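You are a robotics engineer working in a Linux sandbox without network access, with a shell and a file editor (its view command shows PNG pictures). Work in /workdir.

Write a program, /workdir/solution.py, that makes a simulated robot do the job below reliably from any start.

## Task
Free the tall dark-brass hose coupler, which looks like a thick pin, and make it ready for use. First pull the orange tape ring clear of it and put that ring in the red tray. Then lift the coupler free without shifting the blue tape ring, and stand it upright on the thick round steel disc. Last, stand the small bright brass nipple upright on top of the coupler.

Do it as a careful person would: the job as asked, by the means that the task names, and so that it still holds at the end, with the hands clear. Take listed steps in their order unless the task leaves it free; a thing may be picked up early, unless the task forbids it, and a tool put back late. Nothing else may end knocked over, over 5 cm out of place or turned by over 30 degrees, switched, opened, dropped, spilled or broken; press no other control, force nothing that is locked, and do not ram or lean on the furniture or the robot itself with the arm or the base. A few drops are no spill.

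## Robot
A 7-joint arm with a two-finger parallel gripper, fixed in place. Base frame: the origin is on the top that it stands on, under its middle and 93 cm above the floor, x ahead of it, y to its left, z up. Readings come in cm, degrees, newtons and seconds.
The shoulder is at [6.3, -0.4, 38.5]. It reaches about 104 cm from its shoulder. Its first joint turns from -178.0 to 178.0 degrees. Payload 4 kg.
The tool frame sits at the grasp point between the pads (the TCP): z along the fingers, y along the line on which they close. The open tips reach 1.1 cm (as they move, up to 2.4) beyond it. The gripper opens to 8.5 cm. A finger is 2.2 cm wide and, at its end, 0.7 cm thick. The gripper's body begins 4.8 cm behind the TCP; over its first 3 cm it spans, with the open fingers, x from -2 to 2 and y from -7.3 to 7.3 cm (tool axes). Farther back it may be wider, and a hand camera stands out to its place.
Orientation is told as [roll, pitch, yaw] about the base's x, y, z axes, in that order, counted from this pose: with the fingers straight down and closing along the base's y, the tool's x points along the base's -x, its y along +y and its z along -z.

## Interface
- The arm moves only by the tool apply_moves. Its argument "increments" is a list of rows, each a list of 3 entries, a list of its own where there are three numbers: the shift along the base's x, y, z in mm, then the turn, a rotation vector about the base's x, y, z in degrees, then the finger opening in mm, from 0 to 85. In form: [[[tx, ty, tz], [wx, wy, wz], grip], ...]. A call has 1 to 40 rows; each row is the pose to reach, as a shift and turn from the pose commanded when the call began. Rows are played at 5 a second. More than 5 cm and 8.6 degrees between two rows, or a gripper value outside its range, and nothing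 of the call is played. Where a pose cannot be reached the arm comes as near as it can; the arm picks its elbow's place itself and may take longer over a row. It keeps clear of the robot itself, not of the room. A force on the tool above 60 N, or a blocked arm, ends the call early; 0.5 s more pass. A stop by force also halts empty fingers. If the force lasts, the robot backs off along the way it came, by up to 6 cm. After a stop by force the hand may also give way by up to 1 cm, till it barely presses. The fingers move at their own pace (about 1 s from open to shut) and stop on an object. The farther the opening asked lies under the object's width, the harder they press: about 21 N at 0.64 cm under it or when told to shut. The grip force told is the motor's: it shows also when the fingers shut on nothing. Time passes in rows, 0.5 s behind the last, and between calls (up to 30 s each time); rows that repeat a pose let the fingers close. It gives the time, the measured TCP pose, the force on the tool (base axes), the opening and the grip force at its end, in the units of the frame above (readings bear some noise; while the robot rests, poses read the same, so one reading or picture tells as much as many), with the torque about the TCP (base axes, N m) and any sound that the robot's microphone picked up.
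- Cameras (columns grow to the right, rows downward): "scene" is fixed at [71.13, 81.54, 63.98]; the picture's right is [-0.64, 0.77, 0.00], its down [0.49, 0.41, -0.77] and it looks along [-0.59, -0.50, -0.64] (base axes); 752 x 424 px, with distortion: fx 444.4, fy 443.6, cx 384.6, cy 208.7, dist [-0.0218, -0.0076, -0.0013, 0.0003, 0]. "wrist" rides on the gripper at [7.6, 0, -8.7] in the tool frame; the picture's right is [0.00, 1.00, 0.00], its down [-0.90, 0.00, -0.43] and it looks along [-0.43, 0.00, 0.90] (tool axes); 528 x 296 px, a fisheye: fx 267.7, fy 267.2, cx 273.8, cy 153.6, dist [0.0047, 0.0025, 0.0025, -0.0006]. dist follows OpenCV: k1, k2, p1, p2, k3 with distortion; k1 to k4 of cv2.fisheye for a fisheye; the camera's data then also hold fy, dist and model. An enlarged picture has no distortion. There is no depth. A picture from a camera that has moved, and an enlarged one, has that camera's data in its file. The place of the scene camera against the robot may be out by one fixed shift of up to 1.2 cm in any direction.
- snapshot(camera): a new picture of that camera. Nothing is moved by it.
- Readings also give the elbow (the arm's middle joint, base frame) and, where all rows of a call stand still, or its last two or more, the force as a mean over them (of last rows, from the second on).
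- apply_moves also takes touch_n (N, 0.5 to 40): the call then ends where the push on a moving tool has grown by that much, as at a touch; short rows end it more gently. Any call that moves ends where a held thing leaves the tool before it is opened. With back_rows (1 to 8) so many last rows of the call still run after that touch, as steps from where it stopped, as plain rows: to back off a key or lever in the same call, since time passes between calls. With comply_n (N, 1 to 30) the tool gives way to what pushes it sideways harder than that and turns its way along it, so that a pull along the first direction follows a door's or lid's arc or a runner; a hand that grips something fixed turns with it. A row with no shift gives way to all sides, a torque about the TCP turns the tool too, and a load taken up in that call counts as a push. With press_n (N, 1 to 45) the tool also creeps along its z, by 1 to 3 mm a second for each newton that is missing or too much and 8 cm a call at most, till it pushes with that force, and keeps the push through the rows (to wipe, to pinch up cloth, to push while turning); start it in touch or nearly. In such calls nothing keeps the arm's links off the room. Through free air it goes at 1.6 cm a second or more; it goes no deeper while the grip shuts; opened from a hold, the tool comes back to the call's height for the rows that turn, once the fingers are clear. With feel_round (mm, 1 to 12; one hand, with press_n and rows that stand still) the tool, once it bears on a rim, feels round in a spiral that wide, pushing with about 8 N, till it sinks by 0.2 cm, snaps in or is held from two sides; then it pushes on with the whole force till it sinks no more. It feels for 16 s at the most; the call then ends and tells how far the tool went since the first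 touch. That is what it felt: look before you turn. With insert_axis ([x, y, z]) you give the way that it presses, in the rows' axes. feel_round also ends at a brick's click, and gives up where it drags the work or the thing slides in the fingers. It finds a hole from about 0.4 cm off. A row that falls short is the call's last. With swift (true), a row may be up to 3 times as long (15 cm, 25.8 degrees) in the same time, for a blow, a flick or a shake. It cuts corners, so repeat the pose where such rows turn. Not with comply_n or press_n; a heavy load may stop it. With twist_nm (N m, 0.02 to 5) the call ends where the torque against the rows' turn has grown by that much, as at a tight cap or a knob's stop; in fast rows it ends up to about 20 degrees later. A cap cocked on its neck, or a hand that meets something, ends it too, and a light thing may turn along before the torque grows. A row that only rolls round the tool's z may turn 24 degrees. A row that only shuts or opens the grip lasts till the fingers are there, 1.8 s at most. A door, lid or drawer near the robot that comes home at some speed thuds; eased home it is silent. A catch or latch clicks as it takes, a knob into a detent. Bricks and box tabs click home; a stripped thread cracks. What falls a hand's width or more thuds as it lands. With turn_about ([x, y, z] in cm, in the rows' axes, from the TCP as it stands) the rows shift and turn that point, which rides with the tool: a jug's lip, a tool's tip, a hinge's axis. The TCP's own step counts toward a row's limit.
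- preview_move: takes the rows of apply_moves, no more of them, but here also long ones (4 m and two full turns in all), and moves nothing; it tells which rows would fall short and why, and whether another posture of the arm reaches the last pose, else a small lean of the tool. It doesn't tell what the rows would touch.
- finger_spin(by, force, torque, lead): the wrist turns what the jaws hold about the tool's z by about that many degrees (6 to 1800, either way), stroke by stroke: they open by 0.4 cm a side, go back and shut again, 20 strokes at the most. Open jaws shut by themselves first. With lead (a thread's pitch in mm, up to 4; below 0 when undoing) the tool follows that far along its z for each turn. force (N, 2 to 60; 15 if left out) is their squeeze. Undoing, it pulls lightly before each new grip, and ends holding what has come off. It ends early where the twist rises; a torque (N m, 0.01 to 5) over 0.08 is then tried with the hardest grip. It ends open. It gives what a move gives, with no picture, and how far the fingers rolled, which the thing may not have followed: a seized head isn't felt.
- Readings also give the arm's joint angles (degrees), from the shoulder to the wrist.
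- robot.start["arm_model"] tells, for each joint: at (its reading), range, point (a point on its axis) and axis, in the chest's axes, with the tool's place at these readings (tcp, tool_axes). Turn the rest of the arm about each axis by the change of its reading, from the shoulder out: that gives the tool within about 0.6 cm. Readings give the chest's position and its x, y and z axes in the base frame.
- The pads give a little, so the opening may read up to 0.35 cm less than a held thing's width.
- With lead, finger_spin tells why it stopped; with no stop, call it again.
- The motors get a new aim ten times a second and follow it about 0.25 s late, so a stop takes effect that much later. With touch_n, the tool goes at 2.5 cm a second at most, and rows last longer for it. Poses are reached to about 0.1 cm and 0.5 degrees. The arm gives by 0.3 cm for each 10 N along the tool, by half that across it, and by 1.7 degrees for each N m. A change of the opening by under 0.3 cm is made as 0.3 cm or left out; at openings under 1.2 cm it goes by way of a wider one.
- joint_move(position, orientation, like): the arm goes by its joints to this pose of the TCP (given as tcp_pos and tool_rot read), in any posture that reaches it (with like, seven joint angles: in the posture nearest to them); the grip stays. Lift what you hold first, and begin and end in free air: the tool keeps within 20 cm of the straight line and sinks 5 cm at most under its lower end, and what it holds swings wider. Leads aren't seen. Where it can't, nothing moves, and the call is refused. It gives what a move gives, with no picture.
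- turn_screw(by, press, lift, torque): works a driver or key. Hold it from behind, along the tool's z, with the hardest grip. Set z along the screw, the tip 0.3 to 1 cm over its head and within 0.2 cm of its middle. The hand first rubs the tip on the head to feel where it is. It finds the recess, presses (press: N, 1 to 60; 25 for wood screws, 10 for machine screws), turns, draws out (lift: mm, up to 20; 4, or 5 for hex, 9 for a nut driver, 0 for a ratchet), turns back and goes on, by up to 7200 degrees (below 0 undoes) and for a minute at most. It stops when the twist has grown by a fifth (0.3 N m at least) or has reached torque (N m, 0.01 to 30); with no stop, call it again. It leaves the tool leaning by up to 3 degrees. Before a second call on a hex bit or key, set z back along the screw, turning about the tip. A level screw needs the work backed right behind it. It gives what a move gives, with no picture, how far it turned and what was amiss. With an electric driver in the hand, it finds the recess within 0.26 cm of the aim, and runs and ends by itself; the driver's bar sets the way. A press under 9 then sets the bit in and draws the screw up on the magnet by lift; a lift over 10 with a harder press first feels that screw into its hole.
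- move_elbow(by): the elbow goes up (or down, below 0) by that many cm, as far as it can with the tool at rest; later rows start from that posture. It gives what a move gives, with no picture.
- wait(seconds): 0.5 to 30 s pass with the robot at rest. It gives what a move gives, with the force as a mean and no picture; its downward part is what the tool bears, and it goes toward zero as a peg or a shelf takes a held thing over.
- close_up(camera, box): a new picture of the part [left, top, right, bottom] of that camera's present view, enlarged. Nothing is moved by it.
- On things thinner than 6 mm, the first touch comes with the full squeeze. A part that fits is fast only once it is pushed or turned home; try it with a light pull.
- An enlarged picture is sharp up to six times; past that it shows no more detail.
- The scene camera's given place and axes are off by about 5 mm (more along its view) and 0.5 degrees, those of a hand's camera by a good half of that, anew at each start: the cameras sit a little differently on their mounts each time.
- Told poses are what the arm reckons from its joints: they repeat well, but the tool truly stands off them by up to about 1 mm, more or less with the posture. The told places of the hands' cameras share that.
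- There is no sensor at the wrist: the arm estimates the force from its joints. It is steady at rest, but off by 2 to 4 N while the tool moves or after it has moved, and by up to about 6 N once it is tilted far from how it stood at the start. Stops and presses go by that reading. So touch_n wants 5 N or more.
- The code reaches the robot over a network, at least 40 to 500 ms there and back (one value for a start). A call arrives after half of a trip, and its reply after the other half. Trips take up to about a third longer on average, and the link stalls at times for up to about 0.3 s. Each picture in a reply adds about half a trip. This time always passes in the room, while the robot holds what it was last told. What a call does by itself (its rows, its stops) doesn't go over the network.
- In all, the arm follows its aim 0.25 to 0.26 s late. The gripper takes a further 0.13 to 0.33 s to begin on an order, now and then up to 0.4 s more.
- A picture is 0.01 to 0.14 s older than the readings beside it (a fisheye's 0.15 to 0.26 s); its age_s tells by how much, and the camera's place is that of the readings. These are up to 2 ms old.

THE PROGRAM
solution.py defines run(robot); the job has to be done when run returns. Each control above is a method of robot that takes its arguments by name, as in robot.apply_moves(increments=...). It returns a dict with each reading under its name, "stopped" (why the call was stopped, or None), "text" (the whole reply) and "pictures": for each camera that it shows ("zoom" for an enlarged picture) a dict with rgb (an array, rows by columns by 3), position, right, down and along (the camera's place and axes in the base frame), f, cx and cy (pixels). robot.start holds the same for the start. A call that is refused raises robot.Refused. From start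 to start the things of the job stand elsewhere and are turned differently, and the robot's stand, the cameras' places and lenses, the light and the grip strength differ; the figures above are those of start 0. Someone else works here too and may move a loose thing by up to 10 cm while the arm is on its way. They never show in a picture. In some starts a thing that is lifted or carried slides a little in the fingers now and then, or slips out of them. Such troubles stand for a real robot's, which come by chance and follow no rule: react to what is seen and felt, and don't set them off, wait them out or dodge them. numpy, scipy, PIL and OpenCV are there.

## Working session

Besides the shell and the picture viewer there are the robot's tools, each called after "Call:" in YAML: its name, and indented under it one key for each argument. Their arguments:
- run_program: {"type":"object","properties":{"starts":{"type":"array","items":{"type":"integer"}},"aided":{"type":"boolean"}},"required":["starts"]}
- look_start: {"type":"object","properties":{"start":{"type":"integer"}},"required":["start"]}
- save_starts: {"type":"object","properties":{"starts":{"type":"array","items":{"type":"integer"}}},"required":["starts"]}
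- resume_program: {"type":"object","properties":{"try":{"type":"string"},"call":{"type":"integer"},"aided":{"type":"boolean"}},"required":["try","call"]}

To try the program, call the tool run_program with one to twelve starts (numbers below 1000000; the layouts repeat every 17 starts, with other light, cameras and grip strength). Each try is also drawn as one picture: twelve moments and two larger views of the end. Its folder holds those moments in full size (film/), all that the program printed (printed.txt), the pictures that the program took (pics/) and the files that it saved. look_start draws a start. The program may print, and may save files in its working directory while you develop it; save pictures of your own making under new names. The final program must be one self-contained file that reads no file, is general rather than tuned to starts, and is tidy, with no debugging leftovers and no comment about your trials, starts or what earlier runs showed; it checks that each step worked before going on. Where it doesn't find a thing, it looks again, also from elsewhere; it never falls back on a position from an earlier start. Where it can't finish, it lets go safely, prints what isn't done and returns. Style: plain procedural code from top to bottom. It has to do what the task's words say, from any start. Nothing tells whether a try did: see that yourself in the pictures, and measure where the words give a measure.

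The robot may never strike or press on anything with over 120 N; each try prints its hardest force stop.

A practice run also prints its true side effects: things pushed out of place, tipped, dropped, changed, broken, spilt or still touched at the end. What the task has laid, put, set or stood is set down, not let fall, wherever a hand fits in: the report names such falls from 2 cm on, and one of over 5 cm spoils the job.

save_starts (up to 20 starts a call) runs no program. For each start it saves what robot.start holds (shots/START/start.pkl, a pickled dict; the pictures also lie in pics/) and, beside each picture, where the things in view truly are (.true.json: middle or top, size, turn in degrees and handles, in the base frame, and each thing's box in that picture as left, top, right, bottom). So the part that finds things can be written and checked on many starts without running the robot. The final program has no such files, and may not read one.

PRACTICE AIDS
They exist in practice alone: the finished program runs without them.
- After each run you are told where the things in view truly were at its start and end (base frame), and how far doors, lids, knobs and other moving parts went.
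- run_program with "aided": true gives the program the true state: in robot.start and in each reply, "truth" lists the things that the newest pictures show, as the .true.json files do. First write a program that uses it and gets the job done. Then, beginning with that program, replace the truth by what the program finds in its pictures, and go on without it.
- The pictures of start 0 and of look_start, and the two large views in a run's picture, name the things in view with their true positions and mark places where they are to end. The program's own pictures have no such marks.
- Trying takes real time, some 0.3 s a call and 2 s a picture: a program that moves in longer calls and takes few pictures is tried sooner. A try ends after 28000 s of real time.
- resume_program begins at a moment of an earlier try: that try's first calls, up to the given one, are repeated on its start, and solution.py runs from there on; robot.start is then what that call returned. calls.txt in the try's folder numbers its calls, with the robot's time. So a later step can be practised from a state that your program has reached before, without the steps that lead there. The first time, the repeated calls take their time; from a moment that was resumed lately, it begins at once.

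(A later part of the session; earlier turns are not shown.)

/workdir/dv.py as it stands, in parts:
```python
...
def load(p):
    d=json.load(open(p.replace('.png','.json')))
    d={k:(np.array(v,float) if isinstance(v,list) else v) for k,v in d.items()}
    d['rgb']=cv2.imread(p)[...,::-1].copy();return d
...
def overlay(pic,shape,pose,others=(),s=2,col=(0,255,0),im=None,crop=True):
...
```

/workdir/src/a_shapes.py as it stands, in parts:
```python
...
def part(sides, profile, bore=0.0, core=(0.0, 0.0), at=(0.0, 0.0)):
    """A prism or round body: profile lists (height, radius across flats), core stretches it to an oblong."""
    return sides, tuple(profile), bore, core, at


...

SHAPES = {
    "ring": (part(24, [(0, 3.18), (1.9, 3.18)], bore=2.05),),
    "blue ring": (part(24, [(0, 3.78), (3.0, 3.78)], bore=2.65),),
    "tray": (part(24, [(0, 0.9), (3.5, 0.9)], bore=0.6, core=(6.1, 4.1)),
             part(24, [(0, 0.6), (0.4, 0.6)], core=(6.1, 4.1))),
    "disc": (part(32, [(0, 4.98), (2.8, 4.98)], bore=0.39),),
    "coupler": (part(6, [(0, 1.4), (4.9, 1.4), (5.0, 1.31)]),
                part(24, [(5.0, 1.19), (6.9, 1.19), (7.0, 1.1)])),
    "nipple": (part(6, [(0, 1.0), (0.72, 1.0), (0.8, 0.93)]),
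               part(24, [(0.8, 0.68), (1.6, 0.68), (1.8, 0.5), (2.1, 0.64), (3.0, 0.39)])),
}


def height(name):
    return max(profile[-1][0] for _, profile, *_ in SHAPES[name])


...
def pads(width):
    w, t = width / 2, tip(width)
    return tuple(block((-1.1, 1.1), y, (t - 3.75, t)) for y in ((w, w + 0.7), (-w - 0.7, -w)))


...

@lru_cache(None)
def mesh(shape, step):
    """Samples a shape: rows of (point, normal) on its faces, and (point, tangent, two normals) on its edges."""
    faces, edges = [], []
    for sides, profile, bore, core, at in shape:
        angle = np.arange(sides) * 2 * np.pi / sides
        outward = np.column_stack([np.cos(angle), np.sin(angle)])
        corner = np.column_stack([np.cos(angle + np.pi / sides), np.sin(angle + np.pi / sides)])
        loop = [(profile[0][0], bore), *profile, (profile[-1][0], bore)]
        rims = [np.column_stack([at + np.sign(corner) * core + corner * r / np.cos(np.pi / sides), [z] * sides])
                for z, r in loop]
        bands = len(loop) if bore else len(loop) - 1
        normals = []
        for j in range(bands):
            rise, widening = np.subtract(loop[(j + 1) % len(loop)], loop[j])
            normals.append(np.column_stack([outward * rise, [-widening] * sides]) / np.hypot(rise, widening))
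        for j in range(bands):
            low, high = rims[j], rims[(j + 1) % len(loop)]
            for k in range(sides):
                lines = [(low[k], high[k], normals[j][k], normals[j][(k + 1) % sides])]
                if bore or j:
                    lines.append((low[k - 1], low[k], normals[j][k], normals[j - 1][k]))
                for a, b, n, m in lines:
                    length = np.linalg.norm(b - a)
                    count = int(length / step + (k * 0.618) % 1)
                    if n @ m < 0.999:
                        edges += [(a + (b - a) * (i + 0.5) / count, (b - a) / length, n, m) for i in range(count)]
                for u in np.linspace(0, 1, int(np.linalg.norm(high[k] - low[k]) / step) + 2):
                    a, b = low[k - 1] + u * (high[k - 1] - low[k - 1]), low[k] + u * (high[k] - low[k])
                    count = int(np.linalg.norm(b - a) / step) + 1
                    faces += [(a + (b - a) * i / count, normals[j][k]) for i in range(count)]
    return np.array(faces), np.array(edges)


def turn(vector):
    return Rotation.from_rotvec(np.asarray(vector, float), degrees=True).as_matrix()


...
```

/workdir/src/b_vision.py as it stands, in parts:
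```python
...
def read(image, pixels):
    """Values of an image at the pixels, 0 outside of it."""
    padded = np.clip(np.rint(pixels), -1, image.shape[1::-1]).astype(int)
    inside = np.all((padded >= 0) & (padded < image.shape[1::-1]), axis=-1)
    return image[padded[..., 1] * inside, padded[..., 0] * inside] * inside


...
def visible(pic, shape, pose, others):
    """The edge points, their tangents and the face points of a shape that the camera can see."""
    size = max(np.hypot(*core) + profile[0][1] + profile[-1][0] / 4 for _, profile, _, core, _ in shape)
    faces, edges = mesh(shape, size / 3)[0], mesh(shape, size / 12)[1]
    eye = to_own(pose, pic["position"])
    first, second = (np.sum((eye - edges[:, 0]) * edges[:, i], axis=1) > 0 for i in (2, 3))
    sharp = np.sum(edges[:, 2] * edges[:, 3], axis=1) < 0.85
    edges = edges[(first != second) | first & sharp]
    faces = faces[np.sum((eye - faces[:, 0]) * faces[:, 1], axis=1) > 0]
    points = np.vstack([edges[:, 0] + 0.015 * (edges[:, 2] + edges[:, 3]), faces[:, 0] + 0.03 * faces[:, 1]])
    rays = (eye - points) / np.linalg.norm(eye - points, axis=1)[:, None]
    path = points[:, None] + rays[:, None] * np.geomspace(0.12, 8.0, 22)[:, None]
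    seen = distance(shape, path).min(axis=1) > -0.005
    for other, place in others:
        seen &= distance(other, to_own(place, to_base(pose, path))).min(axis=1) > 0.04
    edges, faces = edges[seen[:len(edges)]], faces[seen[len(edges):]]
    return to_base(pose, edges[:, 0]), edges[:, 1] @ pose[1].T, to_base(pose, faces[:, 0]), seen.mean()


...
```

Call:
run_program:
  starts: [0,11,15,9]
  aided: true

```text
start 0: the program ran to its end; ended at 14 s after 11 calls; force stops 0; side effects: none; picture: runs/006_start0/film.png
truly, at the start (base frame, cm): nineteen millimetre orange insulating tape middle [16.3, 51.6, 4.2], turned -45.0 degrees; red sorting tray middle [-0.7, 51.6, 2.1], turned -45.0 degrees; hose coupler middle [16.3, 51.6, 3.8], turned -45.0 degrees; steel flange middle [27.9, 64.7, 1.7], turned -45.0 degrees; hose nipple middle [35.0, 69.1, 1.5], turned -99.0 degrees; thirty millimetre blue insulating tape middle [16.3, 51.6, 1.8], turned -45.0 degrees
truly, at the end (base frame, cm): nineteen millimetre orange insulating tape middle [16.3, 51.6, 4.2], turned -45.0 degrees; red sorting tray middle [-0.7, 51.6, 2.1], turned -45.0 degrees; hose coupler middle [16.3, 51.6, 3.8], turned -45.0 degrees; steel flange middle [27.9, 64.7, 1.7], turned -45.0 degrees; hose nipple middle [35.0, 69.1, 1.5], turned -99.0 degrees; thirty millimetre blue insulating tape middle [16.3, 51.6, 1.8], turned -45.0 degrees; repair mat middle [12.7, 60.1, 0.2], turned -43.0 degrees; strap buckle middle [18.5, 64.1, 1.0], turned -35.0 degrees; black cable middle [-0.3, 76.2, 0.5]; first bench drawer middle [7.4, 52.7, -14.0], slid to 0.0 (shut 0.0, open 39.7); battery pack middle [-11.7, 29.3, 4.6], turned 45.0 degrees; tape dispenser middle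 [28.9, 83.8, 3.6], turned 19.0 degrees; battery holder middle [-11.7, 29.3, 1.0], turned 45.0 degrees
truly, parts that move: first bench drawer slides from 0 (shut) to 397 (open) mm: 0 at the start, 0 to 0 on the way, 0 at the end; second bench drawer slides from 0 (shut) to 397 (open) mm: 0 at the start, 0 to 0 on the way, 0 at the end; third bench drawer slides from 0 (shut) to 397 (open) mm: 0 at the start, 0 to 0 on the way, 0 at the end

start 11: the program ran to its end; ended at 17 s after 11 calls; force stops 0; side effects: none; picture: runs/006_start11/film.png
truly, at the start (base frame, cm): nineteen millimetre orange insulating tape middle [23.3, 58.7, 4.2], turned -45.0 degrees; red sorting tray middle [6.3, 58.7, 2.1], turned -45.0 degrees; hose coupler middle [23.3, 58.7, 3.8], turned -45.0 degrees; steel flange middle [35.0, 71.8, 1.7], turned -45.0 degrees; hose nipple middle [37.0, 60.8, 1.5], turned 115.0 degrees; thirty millimetre blue insulating tape middle [23.3, 58.7, 1.8], turned -45.0 degrees
truly, at the end (base frame, cm): nineteen millimetre orange insulating tape middle [23.3, 58.7, 4.2], turned -45.0 degrees; red sorting tray middle [6.3, 58.7, 2.1], turned -45.0 degrees; hose coupler middle [23.3, 58.7, 3.8], turned -45.0 degrees; steel flange middle [35.0, 71.8, 1.7], turned -45.0 degrees; hose nipple middle [37.0, 60.8, 1.5], turned 115.0 degrees; thirty millimetre blue insulating tape middle [23.3, 58.7, 1.8], turned -45.0 degrees; repair mat middle [19.8, 67.2, 0.2], turned -43.0 degrees; strap buckle middle [25.6, 71.2, 1.0], turned -35.0 degrees; black cable middle [6.7, 83.3, 0.5]; first bench drawer middle [14.4, 59.8, -14.0], slid to 0.0 (shut 0.0, open 39.7); battery pack middle [-4.6, 36.4, 4.6], turned 45.0 degrees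; tape dispenser middle [35.9, 90.9, 3.6], turned 19.0 degrees; battery holder middle [-4.6, 36.4, 1.0], turned 45.0 degrees
truly, parts that move: first bench drawer slides from 0 (shut) to 397 (open) mm: 0 at the start, 0 to 0 on the way, 0 at the end; second bench drawer slides from 0 (shut) to 397 (open) mm: 0 at the start, 0 to 0 on the way, 0 at the end; third bench drawer slides from 0 (shut) to 397 (open) mm: 0 at the start, 0 to 0 on the way, 0 at the end

start 15: the program ran to its end; ended at 19 s after 11 calls; force stops 0; side effects: none; picture: runs/006_start15/film.png
truly, at the start (base frame, cm): nineteen millimetre orange insulating tape middle [16.2, 51.6, 4.2], turned -45.0 degrees; red sorting tray middle [-0.7, 51.6, 2.1], turned -45.0 degrees; hose coupler middle [16.2, 51.6, 3.8], turned -45.0 degrees; steel flange middle [27.9, 64.7, 1.7], turned -45.0 degrees; hose nipple middle [39.0, 65.4, 1.5], turned 54.0 degrees; thirty millimetre blue insulating tape middle [16.2, 51.6, 1.8], turned -45.0 degrees; repair mat middle [12.7, 60.1, 0.2], turned -43.0 degrees; strap buckle middle [18.5, 64.1, 1.0], turned -35.0 degrees; battery pack middle [-11.7, 29.3, 4.6], turned 45.0 degrees
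truly, at the end (base frame, cm): nineteen millimetre orange insulating tape middle [16.2, 51.6, 4.2], turned -45.0 degrees; red sorting tray middle [-0.7, 51.6, 2.1], turned -45.0 degrees; hose coupler middle [16.2, 51.6, 3.8], turned -45.0 degrees; steel flange middle [27.9, 64.7, 1.7], turned -45.0 degrees; hose nipple middle [39.0, 65.4, 1.5], turned 54.0 degrees; thirty millimetre blue insulating tape middle [16.2, 51.6, 1.8], turned -45.0 degrees; repair mat middle [12.7, 60.1, 0.2], turned -43.0 degrees; strap buckle middle [18.5, 64.1, 1.0], turned -35.0 degrees; black cable middle [-0.4, 76.2, 0.5]; first bench drawer middle [7.4, 52.7, -14.0], slid to 0.0 (shut 0.0, open 39.7); battery pack middle [-11.7, 29.3, 4.6], turned 45.0 degrees; tape dispenser middle [28.9, 83.9, 3.6], turned 19.0 degrees; battery holder middle [-11.7, 29.3, 1.0], turned 45.0 degrees
truly, parts that move: first bench drawer slides from 0 (shut) to 397 (open) mm: 0 at the start, 0 to 0 on the way, 0 at the end; second bench drawer slides from 0 (shut) to 397 (open) mm: 0 at the start, 0 to 0 on the way, 0 at the end; third bench drawer slides from 0 (shut) to 397 (open) mm: 0 at the start, 0 to 0 on the way, 0 at the end

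start 9: the program ran to its end; ended at 16 s after 11 calls; force stops 0; side effects: none; picture: runs/006_start9/film.png
truly, at the start (base frame, cm): nineteen millimetre orange insulating tape middle [23.3, 58.7, 4.2], turned -45.0 degrees; red sorting tray middle [6.3, 58.7, 2.1], turned -45.0 degrees; hose coupler middle [23.3, 58.7, 3.8], turned -45.0 degrees; steel flange middle [35.0, 71.8, 1.7], turned -45.0 degrees; hose nipple middle [43.0, 76.5, 1.5], turned 115.0 degrees; thirty millimetre blue insulating tape middle [23.3, 58.7, 1.8], turned -45.0 degrees; battery pack middle [-4.6, 36.4, 4.6], turned 45.0 degrees; battery holder middle [-4.6, 36.4, 1.0], turned 45.0 degrees; repair mat middle [19.8, 67.2, 0.2], turned -43.0 degrees; strap buckle middle [25.6, 71.2, 1.0], turned -35.0 degrees; moisture meter switch middle [-15.3, 24.3, 3.2], turned to -0.0 degrees (shut 0.0, open 50.0)
truly, at the end (base frame, cm): nineteen millimetre orange insulating tape middle [23.3, 58.7, 4.2], turned -45.0 degrees; red sorting tray middle [6.3, 58.7, 2.1], turned -45.0 degrees; hose coupler middle [23.3, 58.7, 3.8], turned -45.0 degrees; steel flange middle [35.0, 71.8, 1.7], turned -45.0 degrees; hose nipple middle [43.0, 76.5, 1.5], turned 115.0 degrees; thirty millimetre blue insulating tape middle [23.3, 58.7, 1.8], turned -45.0 degrees; repair mat middle [19.8, 67.2, 0.2], turned -43.0 degrees; strap buckle middle [25.6, 71.2, 1.0], turned -35.0 degrees; black cable middle [6.7, 83.3, 0.5]; first bench drawer middle [14.4, 59.8, -14.0], slid to 0.0 (shut 0.0, open 39.7); battery pack middle [-4.6, 36.4, 4.6], turned 45.0 degrees; tape dispenser middle [35.9, 90.9, 3.6], turned 19.0 degrees; battery holder middle [-4.6, 36.4, 1.0], turned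 45.0 degrees
truly, parts that move: moisture meter switch turns from 0 (shut) to 50 (open) degrees: -0 at the start, -0 to -0 on the way, -0 at the end; first bench drawer slides from 0 (shut) to 397 (open) mm: 0 at the start, 0 to 0 on the way, 0 at the end; second bench drawer slides from 0 (shut) to 397 (open) mm: 0 at the start, 0 to 0 on the way, 0 at the end; third bench drawer slides from 0 (shut) to 397 (open) mm: 0 at the start, 0 to 0 on the way, 0 at the end
```

```bash
cd /workdir; python3 - <<'E'
s=open('src/a_shapes.py').read()
a=s.index('SHAPES = {');b=s.index('def height')
s=s[:a]+'''SHAPES = {
    "ring": (part(24, [(0, 3.18), (1.9, 3.18)], bore=2.27),),
    "blue ring": (part(24, [(0, 3.78), (3.0, 3.78)], bore=2.72),),
    "tray": (part(24, [(0, 0.7), (0.35, 0.7)], core=(6.0, 4.0)),
             part(24, [(0, 1.0), (3.5, 1.0)], bore=0.7, core=(6.0, 4.0))),
    "disc": (part(32, [(0, 4.98), (2.8, 4.98)], bore=0.39),),
    "coupler": (part(6, [(0, 1.4), (4.9, 1.4), (5.0, 1.31)]),
                part(24, [(5.0, 1.19), (6.9, 1.19), (7.0, 1.1)])),
    "nipple": (part(6, [(0, 1.0), (0.8, 1.0), (0.9, 0.92)]),
               part(24, [(0.9, 0.68), (1.6, 0.68), (1.8, 0.49), (2.2, 0.64), (3.0, 0.39)])),
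}


'''+s[b:]
s=s.replace('''    return max(profile[-1][0] for _, profile, *_ in SHAPES[name])''','''    return SHAPES[name][-1][1][-1][0]''')
a=s.index('@lru_cache');b=s.index('def turn')
s=s[:a]+'''@lru_cache(None)
def mesh(shape, step):
    """Samples a shape: its corners, rows of (point, normal) on its outer faces, and rows of
    (point, tangent, normal, normal) on its edges."""
    corners, faces, edges = [], [], []
    for sides, profile, bore, core, at in shape:
        angle = np.arange(sides) * 2 * np.pi / sides
        outward = np.column_stack([np.cos(angle), np.sin(angle)])
        between = np.column_stack([np.cos(angle + np.pi / sides), np.sin(angle + np.pi / sides)])
        loop = [(profile[0][0], bore), *profile, (profile[-1][0], bore), (profile[0][0], bore)]
        rims = [np.column_stack([at + np.sign(between) * core + between * r / np.cos(np.pi / sides), [z] * sides])
                for z, r in loop]
        normals = [np.column_stack([outward * rise, [-widening] * sides]) / np.hypot(rise, widening)
                   for rise, widening in np.diff(loop, axis=0)]
        corners += rims[1:-2]
        for j in range(len(normals) - (not bore)):
            low, high = rims[j], rims[j + 1]
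            for k in range(sides):
                dither = (0.5 + k * 0.618) % 1
                lines = [(low[k], high[k], normals[j][k], normals[j][(k + 1) % sides])]
                if bore or j:
                    lines.append((low[k - 1], low[k], normals[j][k], normals[j - 1][k]))
                for a, b, n, m in lines:
                    count = int(np.linalg.norm(b - a) / step + dither) if n @ m < 0.999 else 0
                    edges += [(a + (b - a) * (i + 0.5) / count, (b - a) / np.linalg.norm(b - a), n, m)
                              for i in range(count)]
                rows = int(np.linalg.norm(high[k] - low[k]) / step + dither) if j < len(normals) - 1 else 0
                for u in (np.arange(rows) + 0.5) / max(rows, 1):
                    a, b = low[k - 1] + u * (high[k - 1] - low[k - 1]), low[k] + u * (high[k] - low[k])
                    count = int(np.linalg.norm(b - a) / step + (dither + 7.3 * u) % 1)
                    faces += [(a + (b - a) * (i + 0.5) / count, normals[j][k]) for i in range(count)]
    return np.vstack(corners), np.array(faces), np.array(edges)


'''+s[b:]
open('src/a_shapes.py','w').write(s)
s=open('src/b_vision.py').read()
s=s.replace("faces, edges = mesh(shape, size / 3)[0], mesh(shape, size / 12)[1]","faces, edges = mesh(shape, size / 5)[1], mesh(shape, size / 12)[2]")
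s=s.replace("faces = faces[np.sum((eye - faces[:, 0]) * faces[:, 1], axis=1) > 0]","faces = faces[np.sum((eye - faces[:, 0]) * faces[:, 1], axis=1) > 0.3 * np.linalg.norm(eye)]")
open('src/b_vision.py','w').write(s)
E
cat src/a_shapes.py src/b_vision.py > core.py
cat > t3.py <<'E'
from dv import *
R0=np.diag([-1.,1,-1])
ims=[]
for s in (0,11):
    O=pickle.load(open(f'runs/006_start{s}/out.pkl','rb'))
    for o in O:
        if o['tag'] in('open','mid'):
            pic=o['pic'];pic['cache']={};R=Rot.from_euler('xyz',o['r']['tool_rot'],degrees=True).as_matrix()@R0
            pose=(np.array(o['r']['tcp_pos']),R);print(pic['rgb'].shape,pic['f'],o['r'])
            im=cv2.resize((255*(pic['rgb']/255.)**0.5).astype(np.uint8),None,fx=1.8,fy=1.8,interpolation=cv2.INTER_CUBIC)
            ims.append(overlay(pic,K.pads(o['r']['grip_width']),pose,s=1.8,im=im,crop=False))
cv2.imwrite('m.png',np.hstack([np.vstack(ims[:2]),np.vstack(ims[2:])])[...,::-1])
E
python3 t3.py
```

```text
(528, 528, 3) 439.2 {'tcp_pos': [16.29, 51.58, 24.04], 'tool_rot': [0.1, 30.0, -101.2], 'grip_width': 8.51}
(528, 528, 3) 791.0 {'tcp_pos': [16.3, 51.59, 23.89], 'tool_rot': [0.1, 30.0, -101.2], 'grip_width': 4.03}
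(528, 528, 3) 439.2 {'tcp_pos': [23.28, 58.66, 23.98], 'tool_rot': [-0.3, 29.9, -106.4], 'grip_width': 8.5}
(528, 528, 3) 791.0 {'tcp_pos': [23.31, 58.71, 23.95], 'tool_rot': [0.1, 30.1, -106.6], 'grip_width': 4.03}
```

View /workdir/m.png

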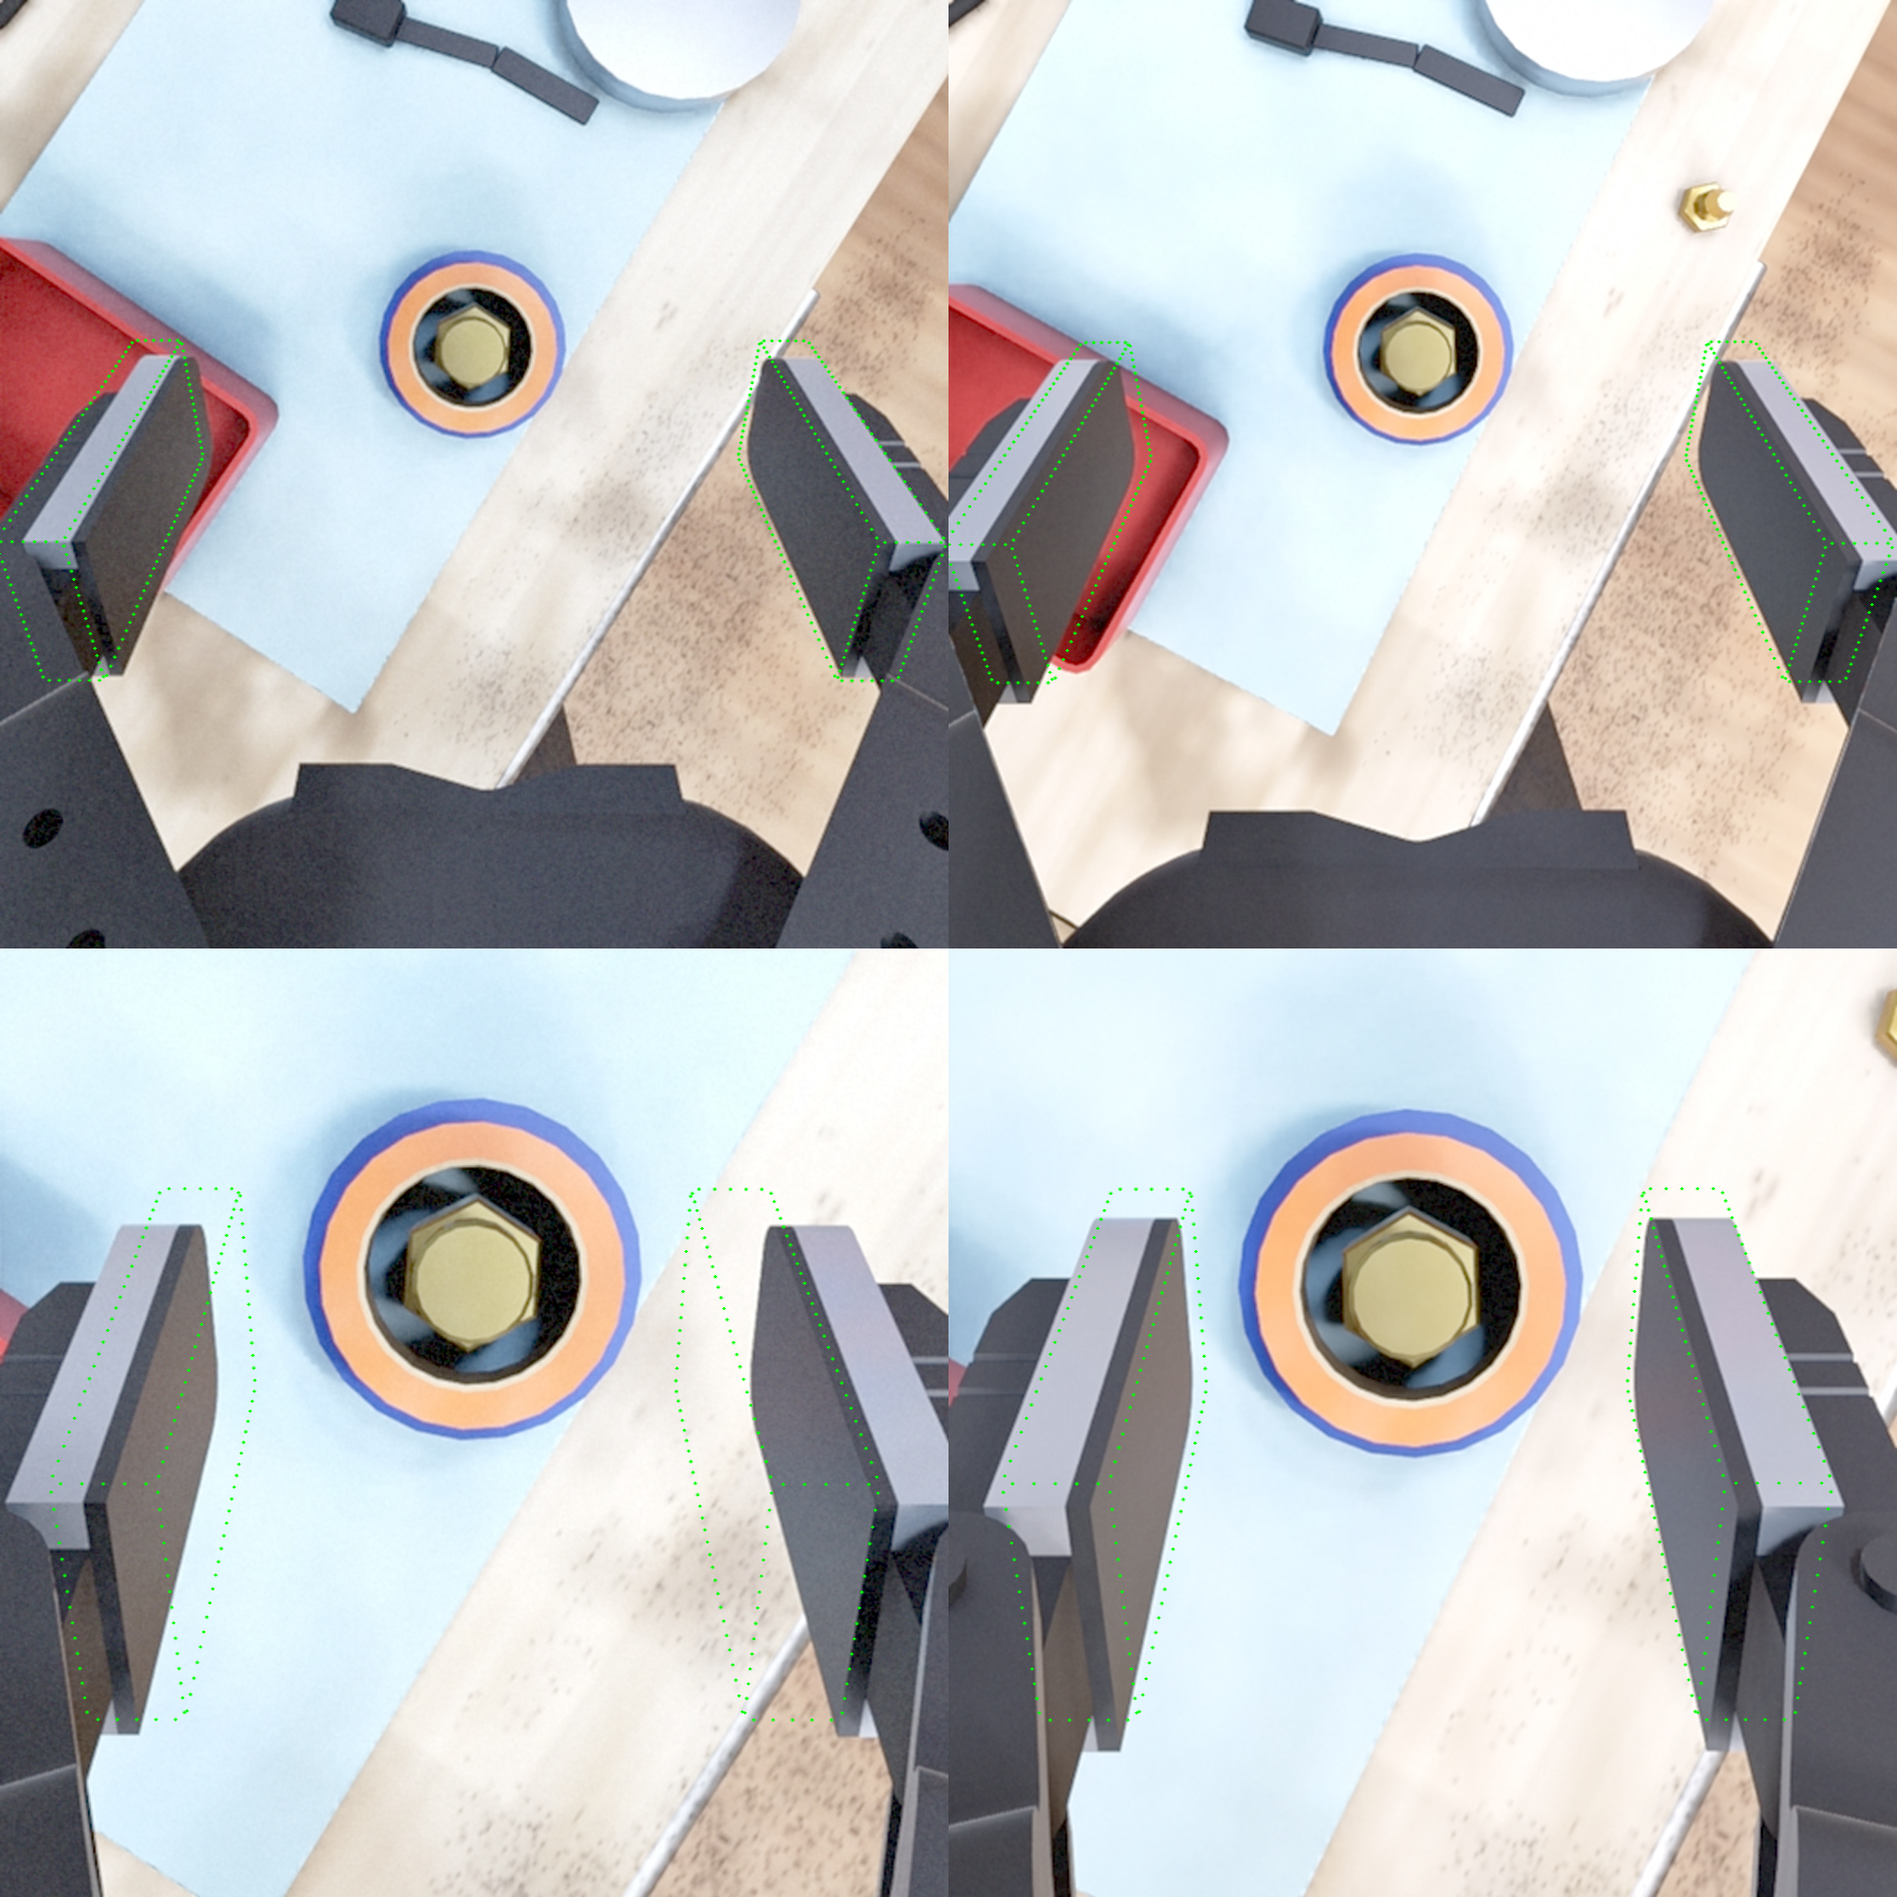

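```bash
cd /workdir && ls -la . src runs && cat src/a_shapes.py
```

```text
.:
total 13964
drwxr-xr-x  7 agent agent    4096 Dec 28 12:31 .
drwxr-xr-x 22 root  root     4096 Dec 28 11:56 ..
-rw-r--r--  1 agent agent   14331 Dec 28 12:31 core.py
-rw-r--r--  1 agent agent    1475 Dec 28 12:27 dv.py
-rw-r--r--  1 agent agent     594 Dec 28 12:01 info.py
-rw-r--r--  1 agent agent 4067798 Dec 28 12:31 m.png
-rw-r--r--  1 agent agent 2978856 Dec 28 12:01 m0.png
-rw-r--r--  1 agent agent 4613676 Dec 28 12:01 m1.png
-rw-r--r--  1 agent agent 2552473 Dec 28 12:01 m2.png
-rw-r--r--  1 agent agent     637 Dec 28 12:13 mont.py
drwxr-xr-x  2 agent agent    4096 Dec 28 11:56 pics
drwxr-xr-x 17 agent agent    4096 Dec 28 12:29 runs
drwxr-xr-x 19 agent agent    4096 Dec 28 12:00 shots
-rw-r--r--  1 agent agent    1636 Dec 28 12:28 solution.py
drwxr-xr-x  2 agent agent    4096 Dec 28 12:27 src
drwxr-xr-x  3 agent agent    4096 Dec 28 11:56 start0
-rw-r--r--  1 agent agent    1166 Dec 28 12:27 t1.py
-rw-r--r--  1 agent agent    2670 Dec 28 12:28 t2.py
-rw-r--r--  1 agent agent     676 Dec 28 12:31 t3.py

runs:
total 68
drwxr-xr-x 17 agent agent 4096 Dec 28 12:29 .
drwxr-xr-x  7 agent agent 4096 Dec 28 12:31 ..
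drwxr-xr-x  4 agent agent 4096 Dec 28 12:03 002_start5
drwxr-xr-x  4 agent agent 4096 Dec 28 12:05 003_start5
drwxr-xr-x  4 agent agent 4096 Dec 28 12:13 004_start5
drwxr-xr-x  4 agent agent 4096 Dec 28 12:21 005_start0
drwxr-xr-x  4 agent agent 4096 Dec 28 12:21 005_start1
drwxr-xr-x  4 agent agent 4096 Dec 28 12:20 005_start2
drwxr-xr-x  4 agent agent 4096 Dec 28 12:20 005_start3
drwxr-xr-x  4 agent agent 4096 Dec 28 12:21 005_start4
drwxr-xr-x  4 agent agent 4096 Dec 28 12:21 005_start6
drwxr-xr-x  4 agent agent 4096 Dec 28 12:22 005_start7
drwxr-xr-x  4 agent agent 4096 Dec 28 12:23 005_start8
drwxr-xr-x  4 agent agent 4096 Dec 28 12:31 006_start0
drwxr-xr-x  4 agent agent 4096 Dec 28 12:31 006_start11
drwxr-xr-x  4 agent agent 4096 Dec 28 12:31 006_start15
drwxr-xr-x  4 agent agent 4096 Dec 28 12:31 006_start9

src:
total 24
drwxr-xr-x 2 agent agent 4096 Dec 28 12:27 .
drwxr-xr-x 7 agent agent 4096 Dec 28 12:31 ..
-rw-r--r-- 1 agent agent 6184 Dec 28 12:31 a_shapes.py
-rw-r--r-- 1 agent agent 8147 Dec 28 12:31 b_vision.py
"""Frees the hose coupler from its tape rings, stands it on the steel disc and tops it with the nipple.

Lengths are in cm and angles in degrees, in the base frame. The pose of a thing is (foot, axes): the middle
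of its foot and a matrix whose last column is its own axis. A stance of the hand is [x, y, z, heading, lean]:
the fingers close along a level line and lean towards the heading, with the hand camera on the far side.
"""
from functools import lru_cache

import cv2
import numpy as np
from scipy.spatial.transform import Rotation

UP = np.array([0.0, 0.0, 1.0])
MAT = 0.3


# ---------------------------------------------------------------- shapes

def part(sides, profile, bore=0.0, core=(0.0, 0.0), at=(0.0, 0.0)):
    """A prism or round body: profile lists (height, radius across flats), core stretches it to an oblong."""
    return sides, tuple(profile), bore, core, at


def block(x, y, z):
    core = ((x[1] - x[0]) / 2 - 0.1, (y[1] - y[0]) / 2 - 0.1)
    return part(4, [(z[0], 0.1), (z[1], 0.1)], core=core, at=(sum(x) / 2, sum(y) / 2))


SHAPES = {
    "ring": (part(24, [(0, 3.18), (1.9, 3.18)], bore=2.27),),
    "blue ring": (part(24, [(0, 3.78), (3.0, 3.78)], bore=2.72),),
    "tray": (part(24, [(0, 0.7), (0.35, 0.7)], core=(6.0, 4.0)),
             part(24, [(0, 1.0), (3.5, 1.0)], bore=0.7, core=(6.0, 4.0))),
    "disc": (part(32, [(0, 4.98), (2.8, 4.98)], bore=0.39),),
    "coupler": (part(6, [(0, 1.4), (4.9, 1.4), (5.0, 1.31)]),
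                part(24, [(5.0, 1.19), (6.9, 1.19), (7.0, 1.1)])),
    "nipple": (part(6, [(0, 1.0), (0.8, 1.0), (0.9, 0.92)]),
               part(24, [(0.9, 0.68), (1.6, 0.68), (1.8, 0.49), (2.2, 0.64), (3.0, 0.39)])),
}


def height(name):
    return SHAPES[name][-1][1][-1][0]


def tip(width):
    """How far the fingertips reach beyond the TCP at this opening."""
    return np.sqrt(5.75 ** 2 - (width / 2 - 0.55) ** 2) - 3.3


def pads(width):
    w, t = width / 2, tip(width)
    return tuple(block((-1.1, 1.1), y, (t - 3.75, t)) for y in ((w, w + 0.7), (-w - 0.7, -w)))


def hand_shape(width):
    w, t = width / 2, tip(width)
    parts = [block((-2.0, 2.0), (-max(6.4, w + 3.05), max(6.4, w + 3.05)), (-8.5, -4.8)),
             part(12, [(-36.0, 4.8), (-24.0, 4.8), (-22.0, 3.8), (-8.0, 3.8)]),
             block((-5.4, -3.0), (-2.0, 2.0), (-12.5, -8.0)),
             block((3.0, 9.6), (-1.6, 1.6), (-13.0, -8.9)),
             block((3.0, 8.0), (-4.6, 4.6), (-17.5, -13.0))]
    for side in (1, -1):
        parts.append(block((-0.8, 0.8), sorted((side * (w + 0.6), side * (w + 1.4))), (t - 3.9, t - 0.5)))
        parts.append(block((-1.95, 1.95), sorted((side * w, side * (w + 3.05))), (-4.9, t - 3.9)))
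    return pads(width) + tuple(parts)


def distance(shape, points):
    """Distance of points (in the shape's own frame) from the shape, below 0 inside it."""
    nearest = np.full(points.shape[:-1], np.inf)
    for sides, profile, bore, core, at in shape:
        x, y = np.abs(points[..., 0] - at[0]) - core[0], np.abs(points[..., 1] - at[1]) - core[1]
        if sides == 4:
            out = np.maximum(x, y)
        elif sides == 6:
            out = np.maximum(x, 0.5 * x + 0.866 * y)
        else:
            out = np.hypot(np.maximum(x, 0), np.maximum(y, 0)) + np.minimum(np.maximum(x, y), 0)
        levels, radii = np.array(profile).T
        z = points[..., 2]
        across = out - np.interp(z, levels, radii)
        if bore:
            across = np.maximum(across, bore - out)
        along = np.maximum(levels[0] - z, z - levels[-1])
        outside = np.hypot(np.maximum(across, 0), np.maximum(along, 0))
        nearest = np.minimum(nearest, outside + np.minimum(np.maximum(across, along), 0))
    return nearest


@lru_cache(None)
def mesh(shape, step):
    """Samples a shape: its corners, rows of (point, normal) on its outer faces, and rows of
    (point, tangent, normal, normal) on its edges."""
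    corners, faces, edges = [], [], []
    for sides, profile, bore, core, at in shape:
        angle = np.arange(sides) * 2 * np.pi / sides
        outward = np.column_stack([np.cos(angle), np.sin(angle)])
        between = np.column_stack([np.cos(angle + np.pi / sides), np.sin(angle + np.pi / sides)])
        loop = [(profile[0][0], bore), *profile, (profile[-1][0], bore), (profile[0][0], bore)]
        rims = [np.column_stack([at + np.sign(between) * core + between * r / np.cos(np.pi / sides), [z] * sides])
                for z, r in loop]
        normals = [np.column_stack([outward * rise, [-widening] * sides]) / np.hypot(rise, widening)
                   for rise, widening in np.diff(loop, axis=0)]
        corners += rims[1:-2]
        for j in range(len(normals) - (not bore)):
            low, high = rims[j], rims[j + 1]
            for k in range(sides):
                dither = (0.5 + k * 0.618) % 1
                lines = [(low[k], high[k], normals[j][k], normals[j][(k + 1) % sides])]
                if bore or j:
                    lines.append((low[k - 1], low[k], normals[j][k], normals[j - 1][k]))
                for a, b, n, m in lines:
                    count = int(np.linalg.norm(b - a) / step + dither) if n @ m < 0.999 else 0
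                    edges += [(a + (b - a) * (i + 0.5) / count, (b - a) / np.linalg.norm(b - a), n, m)
                              for i in range(count)]
                rows = int(np.linalg.norm(high[k] - low[k]) / step + dither) if j < len(normals) - 1 else 0
                for u in (np.arange(rows) + 0.5) / max(rows, 1):
                    a, b = low[k - 1] + u * (high[k - 1] - low[k - 1]), low[k] + u * (high[k] - low[k])
                    count = int(np.linalg.norm(b - a) / step + (dither + 7.3 * u) % 1)
                    faces += [(a + (b - a) * (i + 0.5) / count, normals[j][k]) for i in range(count)]
    return np.vstack(corners), np.array(faces), np.array(edges)


def turn(vector):
    return Rotation.from_rotvec(np.asarray(vector, float), degrees=True).as_matrix()


def to_base(pose, points):
    return pose[0] + points @ pose[1].T


def to_own(pose, points):
    return (points - pose[0]) @ pose[1]


def tilt(pose):
    return np.degrees(np.arccos(np.clip(pose[1][2, 2], -1, 1)))
```

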